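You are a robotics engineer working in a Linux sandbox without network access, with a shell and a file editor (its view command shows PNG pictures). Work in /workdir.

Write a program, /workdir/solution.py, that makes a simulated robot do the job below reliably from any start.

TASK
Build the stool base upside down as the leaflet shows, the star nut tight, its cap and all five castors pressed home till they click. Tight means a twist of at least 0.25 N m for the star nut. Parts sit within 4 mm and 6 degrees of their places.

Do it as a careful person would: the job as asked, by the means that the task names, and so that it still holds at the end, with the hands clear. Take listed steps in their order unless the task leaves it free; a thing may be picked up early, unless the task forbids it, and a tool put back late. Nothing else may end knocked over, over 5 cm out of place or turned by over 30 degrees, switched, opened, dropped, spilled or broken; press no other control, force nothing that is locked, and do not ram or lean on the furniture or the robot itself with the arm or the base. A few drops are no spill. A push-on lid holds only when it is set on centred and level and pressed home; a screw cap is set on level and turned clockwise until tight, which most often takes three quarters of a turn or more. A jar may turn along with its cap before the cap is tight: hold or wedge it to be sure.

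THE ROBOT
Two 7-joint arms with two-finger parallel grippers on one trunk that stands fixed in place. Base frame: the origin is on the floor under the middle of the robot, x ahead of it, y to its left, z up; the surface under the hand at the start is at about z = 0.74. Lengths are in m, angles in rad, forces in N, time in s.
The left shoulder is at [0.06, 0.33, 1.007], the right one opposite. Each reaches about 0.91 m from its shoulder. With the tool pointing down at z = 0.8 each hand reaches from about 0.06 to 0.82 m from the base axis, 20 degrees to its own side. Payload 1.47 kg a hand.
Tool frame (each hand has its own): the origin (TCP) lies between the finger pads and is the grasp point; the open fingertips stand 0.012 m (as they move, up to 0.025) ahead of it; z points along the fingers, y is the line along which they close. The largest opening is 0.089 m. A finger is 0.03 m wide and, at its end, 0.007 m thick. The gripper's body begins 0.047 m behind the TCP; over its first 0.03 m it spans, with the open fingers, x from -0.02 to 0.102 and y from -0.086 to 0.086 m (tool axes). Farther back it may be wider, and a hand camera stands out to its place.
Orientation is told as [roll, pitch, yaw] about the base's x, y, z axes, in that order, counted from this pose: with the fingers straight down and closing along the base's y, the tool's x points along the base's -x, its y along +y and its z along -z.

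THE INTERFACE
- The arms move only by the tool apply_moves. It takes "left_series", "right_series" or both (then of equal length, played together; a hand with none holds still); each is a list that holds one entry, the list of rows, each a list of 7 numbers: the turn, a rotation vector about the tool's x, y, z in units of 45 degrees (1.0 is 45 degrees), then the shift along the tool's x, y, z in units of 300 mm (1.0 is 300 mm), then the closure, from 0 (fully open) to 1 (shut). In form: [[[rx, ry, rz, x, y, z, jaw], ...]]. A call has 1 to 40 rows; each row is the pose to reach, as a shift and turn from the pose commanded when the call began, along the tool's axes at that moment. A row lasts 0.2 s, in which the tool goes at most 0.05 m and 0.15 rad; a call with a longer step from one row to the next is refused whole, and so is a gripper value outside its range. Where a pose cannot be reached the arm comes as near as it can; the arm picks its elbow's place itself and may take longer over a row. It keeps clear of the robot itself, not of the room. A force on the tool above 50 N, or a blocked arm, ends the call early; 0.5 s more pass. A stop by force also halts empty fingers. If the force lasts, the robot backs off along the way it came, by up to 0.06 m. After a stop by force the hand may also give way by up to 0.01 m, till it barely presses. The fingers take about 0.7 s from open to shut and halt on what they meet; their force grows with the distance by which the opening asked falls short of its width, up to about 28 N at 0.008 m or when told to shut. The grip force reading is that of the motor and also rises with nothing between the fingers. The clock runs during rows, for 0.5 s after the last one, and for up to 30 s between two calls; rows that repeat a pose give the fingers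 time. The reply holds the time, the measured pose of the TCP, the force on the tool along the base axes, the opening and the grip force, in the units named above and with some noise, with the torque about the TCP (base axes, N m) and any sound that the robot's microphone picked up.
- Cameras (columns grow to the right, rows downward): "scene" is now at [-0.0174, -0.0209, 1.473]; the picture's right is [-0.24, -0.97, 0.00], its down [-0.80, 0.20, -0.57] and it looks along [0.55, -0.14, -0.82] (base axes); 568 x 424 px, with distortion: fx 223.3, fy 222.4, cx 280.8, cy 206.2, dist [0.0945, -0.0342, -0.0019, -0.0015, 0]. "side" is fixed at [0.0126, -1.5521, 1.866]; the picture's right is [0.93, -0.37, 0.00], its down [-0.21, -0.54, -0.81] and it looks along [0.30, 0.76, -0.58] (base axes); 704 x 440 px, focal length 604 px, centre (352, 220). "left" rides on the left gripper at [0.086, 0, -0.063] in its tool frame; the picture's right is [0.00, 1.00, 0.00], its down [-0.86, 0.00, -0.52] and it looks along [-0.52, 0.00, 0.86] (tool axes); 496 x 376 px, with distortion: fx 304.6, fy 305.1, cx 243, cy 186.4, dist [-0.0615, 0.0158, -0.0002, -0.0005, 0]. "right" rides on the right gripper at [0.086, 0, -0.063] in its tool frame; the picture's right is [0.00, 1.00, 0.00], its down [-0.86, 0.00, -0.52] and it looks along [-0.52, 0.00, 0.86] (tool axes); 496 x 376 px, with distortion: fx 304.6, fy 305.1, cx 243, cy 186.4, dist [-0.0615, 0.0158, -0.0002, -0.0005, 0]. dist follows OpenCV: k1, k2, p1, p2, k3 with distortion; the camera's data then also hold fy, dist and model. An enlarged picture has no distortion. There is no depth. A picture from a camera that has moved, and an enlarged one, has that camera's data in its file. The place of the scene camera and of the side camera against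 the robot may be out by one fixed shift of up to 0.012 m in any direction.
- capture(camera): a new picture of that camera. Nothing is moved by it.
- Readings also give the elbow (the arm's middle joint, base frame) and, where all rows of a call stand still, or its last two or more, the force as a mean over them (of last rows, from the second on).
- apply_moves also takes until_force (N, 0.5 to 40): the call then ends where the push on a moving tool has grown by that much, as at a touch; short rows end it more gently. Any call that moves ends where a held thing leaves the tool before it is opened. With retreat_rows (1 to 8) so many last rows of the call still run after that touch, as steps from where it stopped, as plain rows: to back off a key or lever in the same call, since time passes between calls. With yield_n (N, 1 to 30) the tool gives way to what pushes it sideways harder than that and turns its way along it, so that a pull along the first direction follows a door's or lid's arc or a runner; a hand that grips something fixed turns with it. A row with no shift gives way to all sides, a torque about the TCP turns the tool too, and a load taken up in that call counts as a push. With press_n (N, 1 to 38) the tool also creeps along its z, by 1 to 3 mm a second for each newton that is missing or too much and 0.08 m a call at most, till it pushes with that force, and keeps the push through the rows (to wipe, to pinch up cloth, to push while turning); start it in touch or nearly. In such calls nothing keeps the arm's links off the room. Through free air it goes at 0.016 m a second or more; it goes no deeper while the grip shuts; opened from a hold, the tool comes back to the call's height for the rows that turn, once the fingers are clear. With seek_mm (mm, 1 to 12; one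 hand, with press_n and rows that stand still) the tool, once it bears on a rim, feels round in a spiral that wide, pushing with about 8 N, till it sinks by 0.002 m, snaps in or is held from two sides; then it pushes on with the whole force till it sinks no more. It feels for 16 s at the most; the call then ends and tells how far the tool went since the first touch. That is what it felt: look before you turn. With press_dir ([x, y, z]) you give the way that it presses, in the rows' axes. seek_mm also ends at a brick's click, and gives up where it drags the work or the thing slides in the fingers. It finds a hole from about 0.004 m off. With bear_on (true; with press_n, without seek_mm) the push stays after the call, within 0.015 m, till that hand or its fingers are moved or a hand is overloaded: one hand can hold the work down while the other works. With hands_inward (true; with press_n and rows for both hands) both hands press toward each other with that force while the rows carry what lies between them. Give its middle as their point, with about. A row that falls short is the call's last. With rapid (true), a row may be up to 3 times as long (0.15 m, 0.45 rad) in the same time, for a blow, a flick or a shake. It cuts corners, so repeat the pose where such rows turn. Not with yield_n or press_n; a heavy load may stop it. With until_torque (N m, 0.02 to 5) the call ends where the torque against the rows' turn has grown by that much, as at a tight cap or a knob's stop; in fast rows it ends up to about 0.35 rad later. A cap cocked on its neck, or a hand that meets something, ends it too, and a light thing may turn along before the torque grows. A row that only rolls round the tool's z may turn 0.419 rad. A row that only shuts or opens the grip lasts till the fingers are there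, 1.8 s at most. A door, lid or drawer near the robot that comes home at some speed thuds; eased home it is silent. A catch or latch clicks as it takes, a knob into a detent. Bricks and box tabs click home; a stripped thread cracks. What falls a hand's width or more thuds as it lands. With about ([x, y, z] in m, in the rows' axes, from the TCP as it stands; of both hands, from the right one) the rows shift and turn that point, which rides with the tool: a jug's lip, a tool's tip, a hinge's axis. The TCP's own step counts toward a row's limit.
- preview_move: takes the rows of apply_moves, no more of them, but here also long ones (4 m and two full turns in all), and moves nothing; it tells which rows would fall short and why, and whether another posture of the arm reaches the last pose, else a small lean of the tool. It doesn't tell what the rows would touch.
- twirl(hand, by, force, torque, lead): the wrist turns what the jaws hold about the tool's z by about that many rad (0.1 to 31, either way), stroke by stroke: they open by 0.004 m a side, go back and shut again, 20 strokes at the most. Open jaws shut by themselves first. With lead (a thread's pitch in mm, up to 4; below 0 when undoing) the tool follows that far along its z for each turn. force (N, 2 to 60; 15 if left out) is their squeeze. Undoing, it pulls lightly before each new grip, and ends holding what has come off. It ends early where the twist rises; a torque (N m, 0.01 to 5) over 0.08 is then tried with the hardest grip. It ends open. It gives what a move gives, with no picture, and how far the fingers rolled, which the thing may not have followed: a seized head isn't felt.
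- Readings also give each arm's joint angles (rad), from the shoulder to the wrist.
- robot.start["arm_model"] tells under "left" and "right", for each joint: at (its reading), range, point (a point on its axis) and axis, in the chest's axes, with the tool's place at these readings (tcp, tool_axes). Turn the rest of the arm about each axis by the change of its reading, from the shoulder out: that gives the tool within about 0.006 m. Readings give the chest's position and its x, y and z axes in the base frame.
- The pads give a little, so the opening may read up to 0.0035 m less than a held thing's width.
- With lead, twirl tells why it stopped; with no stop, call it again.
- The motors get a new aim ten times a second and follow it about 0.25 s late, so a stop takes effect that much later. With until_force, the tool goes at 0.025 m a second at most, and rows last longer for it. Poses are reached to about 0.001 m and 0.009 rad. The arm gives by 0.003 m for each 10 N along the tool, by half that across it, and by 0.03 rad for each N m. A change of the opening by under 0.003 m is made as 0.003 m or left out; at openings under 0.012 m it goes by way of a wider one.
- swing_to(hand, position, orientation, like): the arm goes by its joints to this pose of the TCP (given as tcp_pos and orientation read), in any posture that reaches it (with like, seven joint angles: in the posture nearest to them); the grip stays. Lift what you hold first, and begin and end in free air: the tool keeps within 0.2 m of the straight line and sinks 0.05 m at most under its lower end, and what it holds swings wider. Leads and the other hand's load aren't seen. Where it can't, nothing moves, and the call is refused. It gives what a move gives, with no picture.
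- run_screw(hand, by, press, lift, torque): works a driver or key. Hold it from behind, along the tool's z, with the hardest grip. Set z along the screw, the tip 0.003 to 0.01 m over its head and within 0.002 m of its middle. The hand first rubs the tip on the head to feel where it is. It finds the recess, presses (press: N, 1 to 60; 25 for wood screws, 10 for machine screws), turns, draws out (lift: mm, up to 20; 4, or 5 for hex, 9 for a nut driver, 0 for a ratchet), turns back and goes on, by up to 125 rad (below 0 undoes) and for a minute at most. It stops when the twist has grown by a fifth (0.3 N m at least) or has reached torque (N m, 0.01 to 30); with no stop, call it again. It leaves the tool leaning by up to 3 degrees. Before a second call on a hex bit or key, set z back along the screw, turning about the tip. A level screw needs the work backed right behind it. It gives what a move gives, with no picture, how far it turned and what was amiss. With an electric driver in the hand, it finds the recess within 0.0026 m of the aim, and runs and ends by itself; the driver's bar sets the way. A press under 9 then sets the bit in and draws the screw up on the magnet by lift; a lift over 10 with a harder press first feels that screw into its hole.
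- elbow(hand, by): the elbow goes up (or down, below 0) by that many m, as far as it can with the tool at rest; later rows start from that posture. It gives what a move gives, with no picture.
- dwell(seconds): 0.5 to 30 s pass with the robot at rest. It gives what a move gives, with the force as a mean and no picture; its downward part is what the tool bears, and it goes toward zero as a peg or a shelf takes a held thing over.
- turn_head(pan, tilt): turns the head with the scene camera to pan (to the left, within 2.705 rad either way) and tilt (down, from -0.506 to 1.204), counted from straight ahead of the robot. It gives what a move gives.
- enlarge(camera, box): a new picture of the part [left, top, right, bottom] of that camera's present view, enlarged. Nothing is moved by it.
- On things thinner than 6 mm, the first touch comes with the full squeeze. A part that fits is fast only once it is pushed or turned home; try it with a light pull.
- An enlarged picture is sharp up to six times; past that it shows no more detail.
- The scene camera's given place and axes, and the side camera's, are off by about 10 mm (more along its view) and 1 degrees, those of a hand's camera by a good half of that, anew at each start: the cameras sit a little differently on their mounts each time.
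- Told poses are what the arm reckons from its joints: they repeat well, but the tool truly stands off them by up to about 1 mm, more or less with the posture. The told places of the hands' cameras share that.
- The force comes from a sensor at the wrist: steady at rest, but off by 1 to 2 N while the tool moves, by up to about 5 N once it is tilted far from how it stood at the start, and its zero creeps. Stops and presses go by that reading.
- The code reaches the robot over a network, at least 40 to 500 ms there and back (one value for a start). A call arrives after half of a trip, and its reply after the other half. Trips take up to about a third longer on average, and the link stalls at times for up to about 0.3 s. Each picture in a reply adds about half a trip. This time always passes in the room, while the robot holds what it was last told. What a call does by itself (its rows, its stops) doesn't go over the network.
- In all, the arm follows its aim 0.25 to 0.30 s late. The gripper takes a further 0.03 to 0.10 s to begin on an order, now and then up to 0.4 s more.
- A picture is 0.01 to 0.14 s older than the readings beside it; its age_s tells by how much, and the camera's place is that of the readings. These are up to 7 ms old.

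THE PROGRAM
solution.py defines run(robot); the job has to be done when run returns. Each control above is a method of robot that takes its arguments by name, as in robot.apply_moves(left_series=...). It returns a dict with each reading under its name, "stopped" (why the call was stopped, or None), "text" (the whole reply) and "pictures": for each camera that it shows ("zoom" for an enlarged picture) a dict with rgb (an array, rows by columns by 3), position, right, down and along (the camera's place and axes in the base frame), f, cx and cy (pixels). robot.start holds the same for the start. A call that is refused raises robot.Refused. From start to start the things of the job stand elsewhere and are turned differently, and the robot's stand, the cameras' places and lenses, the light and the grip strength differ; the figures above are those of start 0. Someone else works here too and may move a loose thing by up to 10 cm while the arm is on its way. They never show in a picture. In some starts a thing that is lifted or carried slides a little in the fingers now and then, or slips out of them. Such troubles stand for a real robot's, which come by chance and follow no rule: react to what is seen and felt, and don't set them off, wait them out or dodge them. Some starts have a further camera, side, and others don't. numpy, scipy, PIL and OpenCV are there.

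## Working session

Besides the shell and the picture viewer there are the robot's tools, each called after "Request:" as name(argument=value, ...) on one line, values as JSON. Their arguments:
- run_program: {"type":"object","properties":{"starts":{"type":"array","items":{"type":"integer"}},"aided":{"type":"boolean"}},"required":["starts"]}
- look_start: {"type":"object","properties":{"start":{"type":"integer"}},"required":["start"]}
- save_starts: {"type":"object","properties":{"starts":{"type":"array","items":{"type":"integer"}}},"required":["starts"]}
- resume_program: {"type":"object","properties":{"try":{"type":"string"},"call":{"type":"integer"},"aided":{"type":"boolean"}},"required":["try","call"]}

Start 0 reads:
t: 0.0
left_tcp_pos: [0.4516, 0.1049, 1.0236]
left_orientation: [0.0, 0.0, 0.004]
left_wrist_force: [0.0, 0.0, 0.0]
left_wrist_torque: [0.0, 0.0, 0.0]
left_finger_gap: 0.0887
left_grip_force: 0.1
left_joint angles: [0.541, -0.091, -0.017, 1.979, -0.002, 1.253, -2.615]
left_elbow: [0.083, 0.317, 1.3039]
right_tcp_pos: [0.3964, -0.2386, 1.0687]
right_orientation: [0.0, 0.0, 0.0]
right_wrist_force: [0.0, 0.0, 0.0]
right_wrist_torque: [0.0, 0.0, 0.0]
right_finger_gap: 0.0887
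right_grip_force: 0.0
right_joint angles: [1.314, -0.677, -0.745, 2.149, -0.44, 1.531, -2.431]
right_elbow: [0.0549, -0.488, 1.259]
chest position: [0.0001, 0.0001, 1.0072]
chest axes: [[1.0, -0.0002, 0.0], [0.0002, 1.0, 0.0], [0.0, 0.0, 1.0]]
head pan, tilt: [-0.243, 0.965]
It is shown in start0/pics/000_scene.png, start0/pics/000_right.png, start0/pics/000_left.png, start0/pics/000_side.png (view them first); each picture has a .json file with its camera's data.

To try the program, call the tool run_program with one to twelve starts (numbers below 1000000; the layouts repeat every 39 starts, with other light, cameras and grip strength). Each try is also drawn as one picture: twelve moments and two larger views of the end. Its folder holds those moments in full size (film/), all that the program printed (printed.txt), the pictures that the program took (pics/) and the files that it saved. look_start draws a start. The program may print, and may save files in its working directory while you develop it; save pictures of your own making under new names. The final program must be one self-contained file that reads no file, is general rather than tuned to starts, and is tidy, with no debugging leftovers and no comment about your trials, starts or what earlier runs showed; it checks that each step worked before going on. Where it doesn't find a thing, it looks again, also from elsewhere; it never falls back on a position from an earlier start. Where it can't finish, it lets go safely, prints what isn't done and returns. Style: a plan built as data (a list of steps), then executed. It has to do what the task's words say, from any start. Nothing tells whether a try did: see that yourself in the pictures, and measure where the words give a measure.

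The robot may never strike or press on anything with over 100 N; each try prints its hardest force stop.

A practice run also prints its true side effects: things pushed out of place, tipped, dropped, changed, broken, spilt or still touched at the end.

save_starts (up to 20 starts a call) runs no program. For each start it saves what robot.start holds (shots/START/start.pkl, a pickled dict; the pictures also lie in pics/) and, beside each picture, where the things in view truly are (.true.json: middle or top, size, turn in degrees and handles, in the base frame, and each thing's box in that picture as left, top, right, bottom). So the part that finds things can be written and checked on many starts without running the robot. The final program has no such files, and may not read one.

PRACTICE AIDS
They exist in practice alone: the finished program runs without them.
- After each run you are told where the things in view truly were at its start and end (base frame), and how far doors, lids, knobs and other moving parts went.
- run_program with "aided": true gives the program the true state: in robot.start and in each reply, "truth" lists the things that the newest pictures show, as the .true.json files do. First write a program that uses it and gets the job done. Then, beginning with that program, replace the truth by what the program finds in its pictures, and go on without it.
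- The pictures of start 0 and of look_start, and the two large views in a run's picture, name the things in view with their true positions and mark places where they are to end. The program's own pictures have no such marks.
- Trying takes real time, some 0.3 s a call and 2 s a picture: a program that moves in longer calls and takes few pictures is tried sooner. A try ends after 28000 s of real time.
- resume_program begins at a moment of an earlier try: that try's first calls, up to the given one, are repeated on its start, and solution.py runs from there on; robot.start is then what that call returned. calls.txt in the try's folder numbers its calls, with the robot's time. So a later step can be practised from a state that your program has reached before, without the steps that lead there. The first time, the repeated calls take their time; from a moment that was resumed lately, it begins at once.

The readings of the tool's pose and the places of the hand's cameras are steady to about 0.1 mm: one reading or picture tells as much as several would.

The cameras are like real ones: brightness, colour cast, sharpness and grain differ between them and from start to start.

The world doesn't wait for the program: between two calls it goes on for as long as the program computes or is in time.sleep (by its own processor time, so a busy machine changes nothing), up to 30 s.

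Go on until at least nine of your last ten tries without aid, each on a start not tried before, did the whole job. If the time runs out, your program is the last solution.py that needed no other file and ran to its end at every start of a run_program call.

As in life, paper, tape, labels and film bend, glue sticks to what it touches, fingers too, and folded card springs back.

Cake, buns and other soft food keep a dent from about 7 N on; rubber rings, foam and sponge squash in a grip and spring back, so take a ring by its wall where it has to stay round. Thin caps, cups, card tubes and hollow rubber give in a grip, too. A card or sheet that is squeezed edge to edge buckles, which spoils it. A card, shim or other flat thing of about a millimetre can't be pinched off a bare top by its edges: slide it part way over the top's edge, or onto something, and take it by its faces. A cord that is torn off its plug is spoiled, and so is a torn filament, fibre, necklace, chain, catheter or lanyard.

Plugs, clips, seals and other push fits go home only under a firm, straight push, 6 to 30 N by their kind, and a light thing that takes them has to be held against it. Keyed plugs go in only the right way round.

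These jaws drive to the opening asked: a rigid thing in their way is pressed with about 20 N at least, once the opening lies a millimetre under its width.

```bash
cd /workdir; ls -laR . | head -60; for f in start0/pics/*.json; do echo $f; cat $f; echo; done; nproc; free -g; python3 -V
```

```text
.:
total 16
drwxr-xr-x  4 agent agent 4096 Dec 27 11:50 .
drwxr-xr-x 22 root  root  4096 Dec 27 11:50 ..
drwxr-xr-x  2 agent agent 4096 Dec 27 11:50 pics
drwxr-xr-x  3 agent agent 4096 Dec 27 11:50 start0

./pics:
total 8
drwxr-xr-x 2 agent agent 4096 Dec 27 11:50 .
drwxr-xr-x 4 agent agent 4096 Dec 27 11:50 ..

./start0:
total 12
drwxr-xr-x 3 agent agent 4096 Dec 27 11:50 .
drwxr-xr-x 4 agent agent 4096 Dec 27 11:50 ..
drwxr-xr-x 2 agent agent 4096 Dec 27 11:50 pics

./start0/pics:
total 1348
drwxr-xr-x 2 agent agent   4096 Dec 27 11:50 .
drwxr-xr-x 3 agent agent   4096 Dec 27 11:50 ..
-rw-r--r-- 1 agent agent    274 Jan  1  1970 000_left.json
-rw-r--r-- 1 agent agent 249375 Jan  1  1970 000_left.png
-rw-r--r-- 1 agent agent    274 Jan  1  1970 000_right.json
-rw-r--r-- 1 agent agent 297102 Jan  1  1970 000_right.png
-rw-r--r-- 1 agent agent    280 Jan  1  1970 000_scene.json
-rw-r--r-- 1 agent agent 326446 Jan  1  1970 000_scene.png
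-rw-r--r-- 1 agent agent    198 Jan  1  1970 000_side.json
-rw-r--r-- 1 agent agent 476034 Jan  1  1970 000_side.png
start0/pics/000_left.json
{"position": [0.366, 0.1041, 1.0866], "right": [-0.0035, 1.0, 0.0005], "down": [0.8563, 0.0028, 0.5164], "along": [0.5164, 0.0023, -0.8563], "f": 304.6, "cx": 243.0, "cy": 186.4, "fy": 305.1, "dist": [-0.0615, 0.0158, -0.0002, -0.0005, 0], "model": "radial", "age_s": 0.025}
start0/pics/000_right.json
{"position": [0.3102, -0.2379, 1.1318], "right": [0.0007, 1.0, 0.0009], "down": [0.856, -0.0011, 0.5169], "along": [0.5169, 0.0004, -0.856], "f": 304.6, "cx": 243.0, "cy": 186.4, "fy": 305.1, "dist": [-0.0615, 0.0158, -0.0002, -0.0005, 0], "model": "radial", "age_s": 0.029}
start0/pics/000_scene.json
{"position": [-0.0174, -0.0209, 1.473], "right": [-0.2403, -0.9707, 0.0], "down": [-0.7984, 0.1976, -0.5688], "along": [0.5521, -0.1367, -0.8225], "f": 223.3, "cx": 280.8, "cy": 206.2, "fy": 222.4, "dist": [0.0945, -0.0342, -0.0019, -0.0015, 0], "model": "radial", "age_s": 0.034}
start0/pics/000_side.json
{"position": [0.0126, -1.5521, 1.866], "right": [0.9304, -0.3665, 0.0], "down": [-0.2137, -0.5426, -0.8124], "along": [0.2977, 0.7558, -0.5831], "f": 604.4, "cx": 352.0, "cy": 220.0, "age_s": 0.042}
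2
               total        used        free      shared  buff/cache   available
Mem:               3           0           3           0           0           3
Swap:              0           0           0
Python 3.13.15
```

View /workdir/start0/pics/000_scene.png

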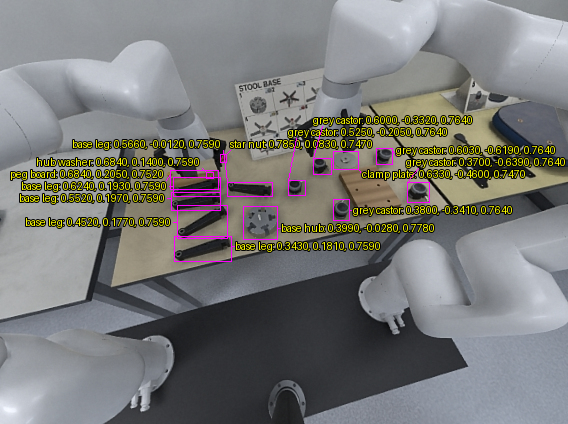

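View /workdir/start0/pics/000_side.png

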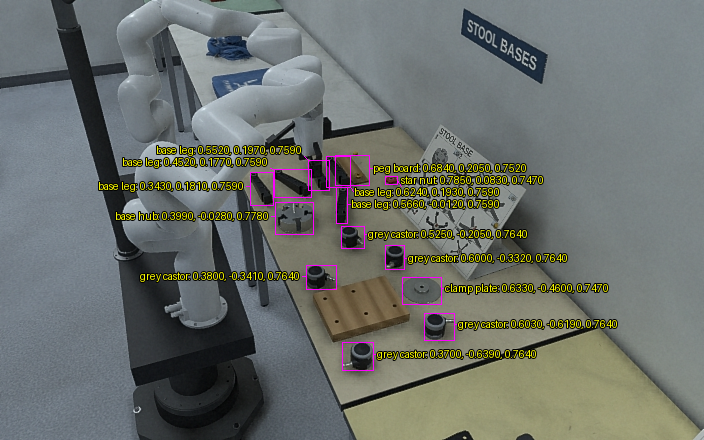

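View /workdir/start0/pics/000_left.png

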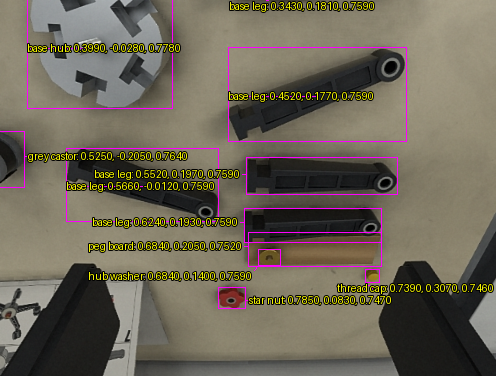

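View /workdir/start0/pics/000_right.png

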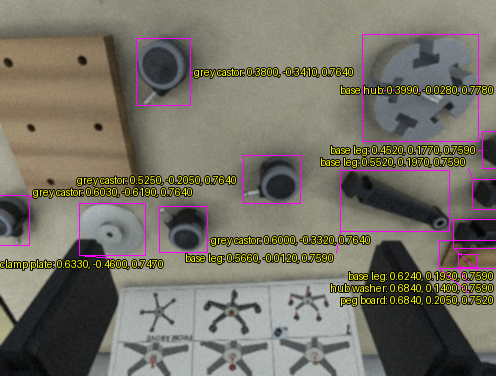

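Request:
save_starts(starts=[0,1,2,3,4,5,6,7,8,9,10,11,12,13,14,15,16,17,18,19])

```text
shots/0: start.pkl, pics/000_scene.true.json, pics/000_right.true.json, pics/000_left.true.json, pics/000_side.true.json
shots/1: start.pkl, pics/000_scene.true.json, pics/000_right.true.json, pics/000_left.true.json, pics/000_side.true.json
shots/2: start.pkl, pics/000_scene.true.json, pics/000_right.true.json, pics/000_left.true.json, pics/000_side.true.json
shots/3: start.pkl, pics/000_scene.true.json, pics/000_right.true.json, pics/000_left.true.json, pics/000_side.true.json
shots/4: start.pkl, pics/000_scene.true.json, pics/000_right.true.json, pics/000_left.true.json, pics/000_side.true.json
shots/5: start.pkl, pics/000_scene.true.json, pics/000_right.true.json, pics/000_left.true.json, pics/000_side.true.json
shots/6: start.pkl, pics/000_scene.true.json, pics/000_right.true.json, pics/000_left.true.json, pics/000_side.true.json
shots/7: start.pkl, pics/000_scene.true.json, pics/000_right.true.json, pics/000_left.true.json, pics/000_side.true.json
shots/8: start.pkl, pics/000_scene.true.json, pics/000_right.true.json, pics/000_left.true.json, pics/000_side.true.json
shots/9: start.pkl, pics/000_scene.true.json, pics/000_right.true.json, pics/000_left.true.json, pics/000_side.true.json
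shots/10: start.pkl, pics/000_scene.true.json, pics/000_right.true.json, pics/000_left.true.json, pics/000_side.true.json
shots/11: start.pkl, pics/000_scene.true.json, pics/000_right.true.json, pics/000_left.true.json, pics/000_side.true.json
shots/12: start.pkl, pics/000_scene.true.json, pics/000_right.true.json, pics/000_left.true.json, pics/000_side.true.json
shots/13: start.pkl, pics/000_scene.true.json, pics/000_right.true.json, pics/000_left.true.json, pics/000_side.true.json
shots/14: start.pkl, pics/000_scene.true.json, pics/000_right.true.json, pics/000_left.true.json, pics/000_side.true.json
shots/15: start.pkl, pics/000_scene.true.json, pics/000_right.true.json, pics/000_left.true.json, pics/000_side.true.json
shots/16: start.pkl, pics/000_scene.true.json, pics/000_right.true.json, pics/000_left.true.json, pics/000_side.true.json
shots/17: start.pkl, pics/000_scene.true.json, pics/000_right.true.json, pics/000_left.true.json, pics/000_side.true.json
shots/18: start.pkl, pics/000_scene.true.json, pics/000_right.true.json, pics/000_left.true.json, pics/000_side.true.json
shots/19: start.pkl, pics/000_scene.true.json, pics/000_right.true.json, pics/000_left.true.json, pics/000_side.true.json
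```

Request:
look_start(start=1)

```text
t: 0.0
left_tcp_pos: [0.4622, 0.0217, 1.0323]
left_orientation: [0.0, 0.002, 0.0]
left_wrist_force: [0.0, 0.0, 0.0]
left_wrist_torque: [0.0, 0.0, 0.0]
left_finger_gap: 0.0888
left_grip_force: 0.2
left_joint angles: [0.421, 0.098, 0.244, 1.738, -0.023, 1.309, -2.471]
left_elbow: [0.1271, 0.2861, 1.2938]
right_tcp_pos: [0.371, -0.2765, 1.078]
right_orientation: [0.002, 0.0, -0.002]
right_wrist_force: [0.0, 0.0, 0.0]
right_wrist_torque: [0.0, 0.0, 0.0]
right_finger_gap: 0.0888
right_grip_force: 0.2
right_joint angles: [1.255, -0.824, -0.693, 2.196, -0.489, 1.63, -2.431]
right_elbow: [0.033, -0.5191, 1.236]
chest position: [0.0, 0.0001, 1.007]
chest axes: [[1.0, -0.0002, 0.0], [0.0002, 1.0, 0.0], [0.0, 0.0, 1.0]]
head pan, tilt: [-0.012, 0.984]
pictures: runs/002_start1/pics/000_scene.png, runs/002_start1/pics/000_right.png, runs/002_start1/pics/000_left.png, runs/002_start1/pics/000_side.png
```

```bash
cd /workdir; cat shots/0/pics/000_side.true.json; echo; cat shots/0/pics/000_left.true.json; echo; python3 -c "
import pickle
d=pickle.load(open('shots/0/start.pkl','rb'))
for k,v in d.items():
    if k=='pictures':
        for c,p in v.items(): print(c,{a:(b if a!='rgb' else b.shape) for a,b in p.items()})
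    else: print(k,':',v)
"; pip list 2>/dev/null
```

```text
{"time_s": 0.0, "things": [{"name": "base hub", "centre": [0.399, -0.028, 0.778], "size": [0.117, 0.119, 0.076], "yaw": -22.0, "tilt": 0, "foot_top_z": [0.74, 0.816], "box": [275, 202, 313, 234]}, {"name": "base leg", "centre": [0.343, 0.181, 0.759], "size": [0.178, 0.032, 0.038], "yaw": 93.0, "tilt": 0, "foot_top_z": [0.74, 0.778], "box": [250, 172, 273, 205]}, {"name": "base leg", "centre": [0.452, 0.177, 0.759], "size": [0.178, 0.032, 0.038], "yaw": 111.0, "tilt": 0, "foot_top_z": [0.74, 0.778], "box": [274, 169, 311, 197]}, {"name": "base leg", "centre": [0.566, -0.012, 0.759], "size": [0.178, 0.032, 0.038], "yaw": 66.0, "tilt": 0, "foot_top_z": [0.74, 0.778], "box": [336, 187, 347, 223]}, {"name": "base leg", "centre": [0.552, 0.197, 0.759], "size": [0.178, 0.032, 0.038], "yaw": 87.0, "tilt": 0, "foot_top_z": [0.74, 0.778], "box": [308, 160, 329, 190]}, {"name": "base leg", "centre": [0.624, 0.193, 0.759], "size": [0.178, 0.032, 0.038], "yaw": 90.0, "tilt": 0, "foot_top_z": [0.74, 0.778], "box": [326, 156, 350, 187]}, {"name": "clamp plate", "centre": [0.633, -0.46, 0.747], "size": [0.108, 0.108, 0.013], "yaw": 10.0, "tilt": 0, "foot_top_z": [0.74, 0.753], "box": [402, 277, 441, 304]}, {"name": "hub washer", "centre": [0.684, 0.14, 0.759], "size": [0.03, 0.03, 0.002], "yaw": -90.0, "tilt": 0, "foot_top_z": [0.758, 0.76]}, {"name": "star nut", "centre": [0.785, 0.083, 0.747], "size": [0.042, 0.04, 0.014], "yaw": 131.0, "tilt": 0, "foot_top_z": [0.74, 0.754], "box": [385, 176, 397, 184]}, {"name": "thread cap", "centre": [0.739, 0.307, 0.746], "size": [0.018, 0.018, 0.012], "yaw": -112.0, "tilt": 0, "foot_top_z": [0.74, 0.752]}, {"name": "grey castor", "centre": [0.525, -0.205, 0.764], "size": [0.051, 0.048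, 0.078], "yaw": -169.0, "tilt": 90, "foot_top_z": [0.74, 0.788], "box": [341, 226, 364, 248]}, {"name": "grey castor", "centre": [0.38, -0.341, 0.764], "size": [0.051, 0.048, 0.078], "yaw": -140.0, "tilt": 90, "foot_top_z": [0.74, 0.788], "box": [306, 265, 336, 289]}, {"name": "grey castor", "centre": [0.6, -0.332, 0.764], "size": [0.051, 0.048, 0.078], "yaw": 116.0, "tilt": 90, "foot_top_z": [0.74, 0.788], "box": [385, 245, 404, 269]}, {"name": "grey castor", "centre": [0.37, -0.639, 0.764], "size": [0.051, 0.048, 0.078], "yaw": 86.0, "tilt": 90, "foot_top_z": [0.74, 0.788], "box": [342, 342, 373, 370]}, {"name": "grey castor", "centre": [0.603, -0.619, 0.764], "size": [0.051, 0.048, 0.078], "yaw": -107.0, "tilt": 90, "foot_top_z": [0.74, 0.788], "box": [424, 313, 454, 340]}, {"name": "peg board", "centre": [0.684, 0.205, 0.752], "size": [0.19, 0.056, 0.024], "yaw": -90.0, "tilt": 0, "foot_top_z": [0.74, 0.764], "box": [335, 155, 369, 185]}]}
{"time_s": 0.0, "things": [{"name": "base hub", "centre": [0.399, -0.028, 0.778], "size": [0.117, 0.119, 0.076], "yaw": -22.0, "tilt": 0, "foot_top_z": [0.74, 0.816], "box": [27, -12, 172, 108]}, {"name": "base leg", "centre": [0.343, 0.181, 0.759], "size": [0.178, 0.032, 0.038], "yaw": 93.0, "tilt": 0, "foot_top_z": [0.74, 0.778], "box": [229, -13, 307, -7]}, {"name": "base leg", "centre": [0.452, 0.177, 0.759], "size": [0.178, 0.032, 0.038], "yaw": 111.0, "tilt": 0, "foot_top_z": [0.74, 0.778], "box": [228, 47, 406, 141]}, {"name": "base leg", "centre": [0.566, -0.012, 0.759], "size": [0.178, 0.032, 0.038], "yaw": 66.0, "tilt": 0, "foot_top_z": [0.74, 0.778], "box": [66, 148, 218, 221]}, {"name": "base leg", "centre": [0.552, 0.197, 0.759], "size": [0.178, 0.032, 0.038], "yaw": 87.0, "tilt": 0, "foot_top_z": [0.74, 0.778], "box":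 [246, 157, 397, 194]}, {"name": "base leg", "centre": [0.624, 0.193, 0.759], "size": [0.178, 0.032, 0.038], "yaw": 90.0, "tilt": 0, "foot_top_z": [0.74, 0.778], "box": [244, 208, 381, 242]}, {"name": "clamp plate", "centre": [0.633, -0.46, 0.747], "size": [0.108, 0.108, 0.013], "yaw": 10.0, "tilt": 0, "foot_top_z": [0.74, 0.753]}, {"name": "hub washer", "centre": [0.684, 0.14, 0.759], "size": [0.03, 0.03, 0.002], "yaw": -90.0, "tilt": 0, "foot_top_z": [0.758, 0.76], "box": [258, 249, 280, 265]}, {"name": "star nut", "centre": [0.785, 0.083, 0.747], "size": [0.042, 0.04, 0.014], "yaw": 131.0, "tilt": 0, "foot_top_z": [0.74, 0.754], "box": [218, 287, 245, 308]}, {"name": "thread cap", "centre": [0.739, 0.307, 0.746], "size": [0.018, 0.018, 0.012], "yaw": -112.0, "tilt": 0, "foot_top_z": [0.74, 0.752], "box": [365, 269, 379, 282]}, {"name": "grey castor", "centre": [0.525, -0.205, 0.764], "size": [0.051, 0.048, 0.078], "yaw": -169.0, "tilt": 90, "foot_top_z": [0.74, 0.788], "box": [-16, 131, 24, 187]}, {"name": "grey castor", "centre": [0.38, -0.341, 0.764], "size": [0.051, 0.048, 0.078], "yaw": -140.0, "tilt": 90, "foot_top_z": [0.74, 0.788]}, {"name": "grey castor", "centre": [0.6, -0.332, 0.764], "size": [0.051, 0.048, 0.078], "yaw": 116.0, "tilt": 90, "foot_top_z": [0.74, 0.788]}, {"name": "grey castor", "centre": [0.37, -0.639, 0.764], "size": [0.051, 0.048, 0.078], "yaw": 86.0, "tilt": 90, "foot_top_z": [0.74, 0.788]}, {"name": "grey castor", "centre": [0.603, -0.619, 0.764], "size": [0.051, 0.048, 0.078], "yaw": -107.0, "tilt": 90, "foot_top_z": [0.74, 0.788]}, {"name": "peg board", "centre": [0.684, 0.205, 0.752], "size": [0.19, 0.056, 0.024], "yaw": -90.0, "tilt": 0, "foot_top_z": [0.74, 0.764], "box": [248, 232, 381, 266]}]}
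stopped : None
text : t: 0.0
left_tcp_pos: [0.4516, 0.1049, 1.0236]
left_orientation: [0.0, 0.0, 0.004]
left_wrist_force: [0.0, 0.0, 0.0]
left_wrist_torque: [0.0, 0.0, 0.0]
left_finger_gap: 0.0887
left_grip_force: 0.1
left_joint angles: [0.541, -0.091, -0.017, 1.979, -0.002, 1.253, -2.615]
left_elbow: [0.083, 0.317, 1.3039]
right_tcp_pos: [0.3964, -0.2386, 1.0687]
right_orientation: [0.0, 0.0, 0.0]
right_wrist_force: [0.0, 0.0, 0.0]
right_wrist_torque: [0.0, 0.0, 0.0]
right_finger_gap: 0.0887
right_grip_force: 0.0
right_joint angles: [1.314, -0.677, -0.745, 2.149, -0.44, 1.531, -2.431]
right_elbow: [0.0549, -0.488, 1.259]
chest position: [0.0001, 0.0001, 1.0072]
chest axes: [[1.0, -0.0002, 0.0], [0.0002, 1.0, 0.0], [0.0, 0.0, 1.0]]
head pan, tilt: [-0.243, 0.965]
t : 0.0
left_tcp_pos : [0.4516, 0.1049, 1.0236]
left_orientation : [0.0, 0.0, 0.004]
left_wrist_force : [0.0, 0.0, 0.0]
left_wrist_torque : [0.0, 0.0, 0.0]
left_finger_gap : 0.0887
left_grip_force : 0.1
left_joint angles : [0.541, -0.091, -0.017, 1.979, -0.002, 1.253, -2.615]
left_elbow : [0.083, 0.317, 1.3039]
right_tcp_pos : [0.3964, -0.2386, 1.0687]
right_orientation : [0.0, 0.0, 0.0]
right_wrist_force : [0.0, 0.0, 0.0]
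right_wrist_torque : [0.0, 0.0, 0.0]
right_finger_gap : 0.0887
right_grip_force : 0.0
right_joint angles : [1.314, -0.677, -0.745, 2.149, -0.44, 1.531, -2.431]
right_elbow : [0.0549, -0.488, 1.259]
chest position : [0.0001, 0.0001, 1.0072]
chest axes : [[1.0, -0.0002, 0.0], [0.0002, 1.0, 0.0], [0.0, 0.0, 1.0]]
head pan, tilt : [-0.243, 0.965]
scene {'position': array([-0.0174, -0.0209,  1.473 ]), 'right': array([-0.2403, -0.9707,  0.    ]), 'down': array([-0.7984,  0.1976, -0.5688]), 'along': array([ 0.5521, -0.1367, -0.8225]), 'f': 223.3, 'cx': 280.8, 'cy': 206.2, 'fy': 222.4, 'dist': array([ 0.0945, -0.0342, -0.0019, -0.0015,  0.    ]), 'model': 'radial', 'age_s': 0.034, 'rgb': (424, 568, 3)}
right {'position': array([ 0.3102, -0.2379,  1.1318]), 'right': array([7.e-04, 1.e+00, 9.e-04]), 'down': array([ 0.856 , -0.0011,  0.5169]), 'along': array([ 5.169e-01,  4.000e-04, -8.560e-01]), 'f': 304.6, 'cx': 243.0, 'cy': 186.4, 'fy': 305.1, 'dist': array([-0.0615,  0.0158, -0.0002, -0.0005,  0.    ]), 'model': 'radial', 'age_s': 0.029, 'rgb': (376, 496, 3)}
left {'position': array([0.366 , 0.1041, 1.0866]), 'right': array([-3.5e-03,  1.0e+00,  5.0e-04]), 'down': array([0.8563, 0.0028, 0.5164]), 'along': array([ 0.5164,  0.0023, -0.8563]), 'f': 304.6, 'cx': 243.0, 'cy': 186.4, 'fy': 305.1, 'dist': array([-0.0615,  0.0158, -0.0002, -0.0005,  0.    ]), 'model': 'radial', 'age_s': 0.025, 'rgb': (376, 496, 3)}
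side {'position': array([ 0.0126, -1.5521,  1.866 ]), 'right': array([ 0.9304, -0.3665,  0.    ]), 'down': array([-0.2137, -0.5426, -0.8124]), 'along': array([ 0.2977,  0.7558, -0.5831]), 'f': 604.4, 'cx': 352.0, 'cy': 220.0, 'age_s': 0.042, 'rgb': (440, 704, 3)}
arm_model : {'left': {'at': [0.54053, -0.09006, -0.0178, 1.97833, -0.0014, 1.25332, -2.61433], 'range': [[-3.05433, 3.05433], [-2.02458, 2.05949], [-3.05433, 3.05433], [-0.05236, 3.15905], [-3.05433, 3.05433], [-1.65806, 3.10669], [-3.05433, 3.05433]], 'point': [[0.06, 0.33, 0.0], [0.06, 0.33, 0.0], [0.0374, 0.3436, 0.2918], [0.0827, 0.3175, 0.2965], [0.3856, 0.1429, 0.2632], [0.3856, 0.1429, 0.2632], [0.4514, 0.1049, 0.1662]], 'axis': [[0.0, 0.0, -1.0], [0.5146, 0.8574, 0.0], [0.0771, -0.0463, -0.9959], [0.4993, 0.8664, -0.0016], [-0.8229, 0.4748, 0.3122], [0.4997, 0.8662, -0.0003], [0.0002, 0.0002, 1.0]], 'slides': [False, False, False, False, False, False, False], 'tcp': [0.4513, 0.1048, 0.0164], 'tool_axes': [[-1.0, -0.0039, 0.0002], [-0.0039, 1.0, -0.0002], [-0.0002, -0.0002, -1.0]]}, 'right': {'at': [1.31441, -0.67771, -0.74613, 2.1492, -0.44017, 1.53013, -2.43212], 'range': [[-3.05433, 3.05433], [-2.02458, 2.05949], [-3.05433, 3.05433], [-0.05236, 3.15905], [-3.05433, 3.05433], [-1.65806, 3.10669], [-3.05433, 3.05433]], 'point': [[0.06, -0.33, 0.0], [0.06, -0.33, 0.0], [0.0134, -0.5077, 0.2282], [0.0555, -0.4877, 0.2524], [0.3388, -0.288, 0.3087], [0.3388, -0.288, 0.3087], [0.3965, -0.2385, 0.2117]], 'axis': [[0.0, 0.0, 1.0], [-0.9673, 0.2536, 0.0], [-0.159, -0.6065, 0.779], [-0.5762, 0.6977, 0.4256], [0.7582, 0.6508, -0.0404], [-0.6513, 0.7588, -0.0001], [0.0003, 0.0001, -1.0]], 'slides': [False, False, False, False, False, False, False], 'tcp': [0.3966, -0.2385, 0.0619], 'tool_axes': [[-1.0, 0.0002, -0.0003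], [0.0002, 1.0, 0.0001], [0.0003, 0.0001, -1.0]]}}
```

View /workdir/runs/002_start1/pics/000_scene.png

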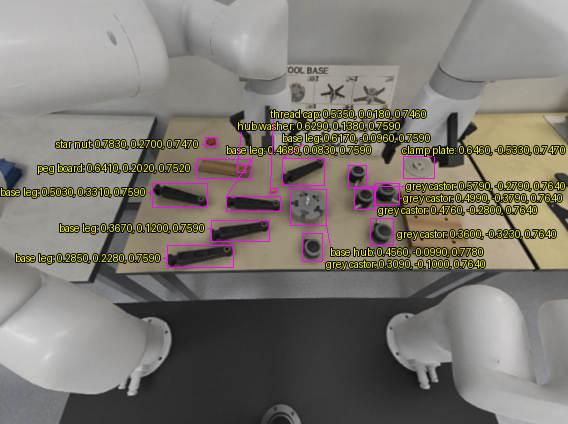

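View /workdir/runs/002_start1/pics/000_side.png

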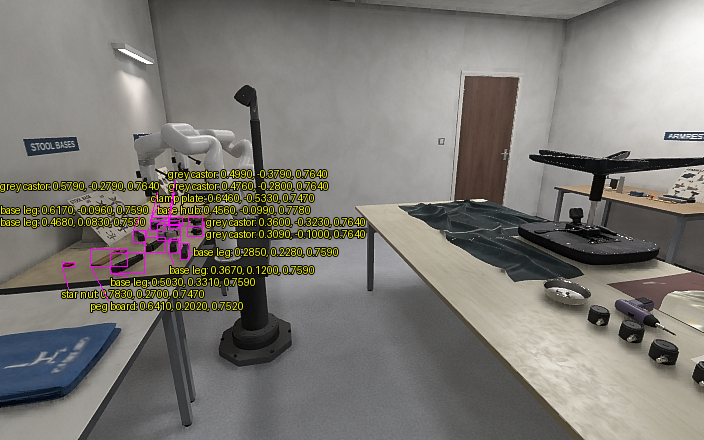

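Request:
save_starts(starts=[20,21,22,23,24,25,26,27,28,29,30,31,32,33,34,35,36,37,38])

```text
shots/20: start.pkl, pics/000_scene.true.json, pics/000_right.true.json, pics/000_left.true.json, pics/000_side.true.json
shots/21: start.pkl, pics/000_scene.true.json, pics/000_right.true.json, pics/000_left.true.json, pics/000_side.true.json
shots/22: start.pkl, pics/000_scene.true.json, pics/000_right.true.json, pics/000_left.true.json, pics/000_side.true.json
shots/23: start.pkl, pics/000_scene.true.json, pics/000_right.true.json, pics/000_left.true.json, pics/000_side.true.json
shots/24: start.pkl, pics/000_scene.true.json, pics/000_right.true.json, pics/000_left.true.json, pics/000_side.true.json
shots/25: start.pkl, pics/000_scene.true.json, pics/000_right.true.json, pics/000_left.true.json, pics/000_side.true.json
shots/26: start.pkl, pics/000_scene.true.json, pics/000_right.true.json, pics/000_left.true.json, pics/000_side.true.json
shots/27: start.pkl, pics/000_scene.true.json, pics/000_right.true.json, pics/000_left.true.json, pics/000_side.true.json
shots/28: start.pkl, pics/000_scene.true.json, pics/000_right.true.json, pics/000_left.true.json, pics/000_side.true.json
shots/29: start.pkl, pics/000_scene.true.json, pics/000_right.true.json, pics/000_left.true.json, pics/000_side.true.json
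shots/30: start.pkl, pics/000_scene.true.json, pics/000_right.true.json, pics/000_left.true.json, pics/000_side.true.json
shots/31: start.pkl, pics/000_scene.true.json, pics/000_right.true.json, pics/000_left.true.json, pics/000_side.true.json
shots/32: start.pkl, pics/000_scene.true.json, pics/000_right.true.json, pics/000_left.true.json, pics/000_side.true.json
shots/33: start.pkl, pics/000_scene.true.json, pics/000_right.true.json, pics/000_left.true.json, pics/000_side.true.json
shots/34: start.pkl, pics/000_scene.true.json, pics/000_right.true.json, pics/000_left.true.json, pics/000_side.true.json
shots/35: start.pkl, pics/000_scene.true.json, pics/000_right.true.json, pics/000_left.true.json, pics/000_side.true.json
shots/36: start.pkl, pics/000_scene.true.json, pics/000_right.true.json, pics/000_left.true.json, pics/000_side.true.json
shots/37: start.pkl, pics/000_scene.true.json, pics/000_right.true.json, pics/000_left.true.json, pics/000_side.true.json
shots/38: start.pkl, pics/000_scene.true.json, pics/000_right.true.json, pics/000_left.true.json, pics/000_side.true.json
```

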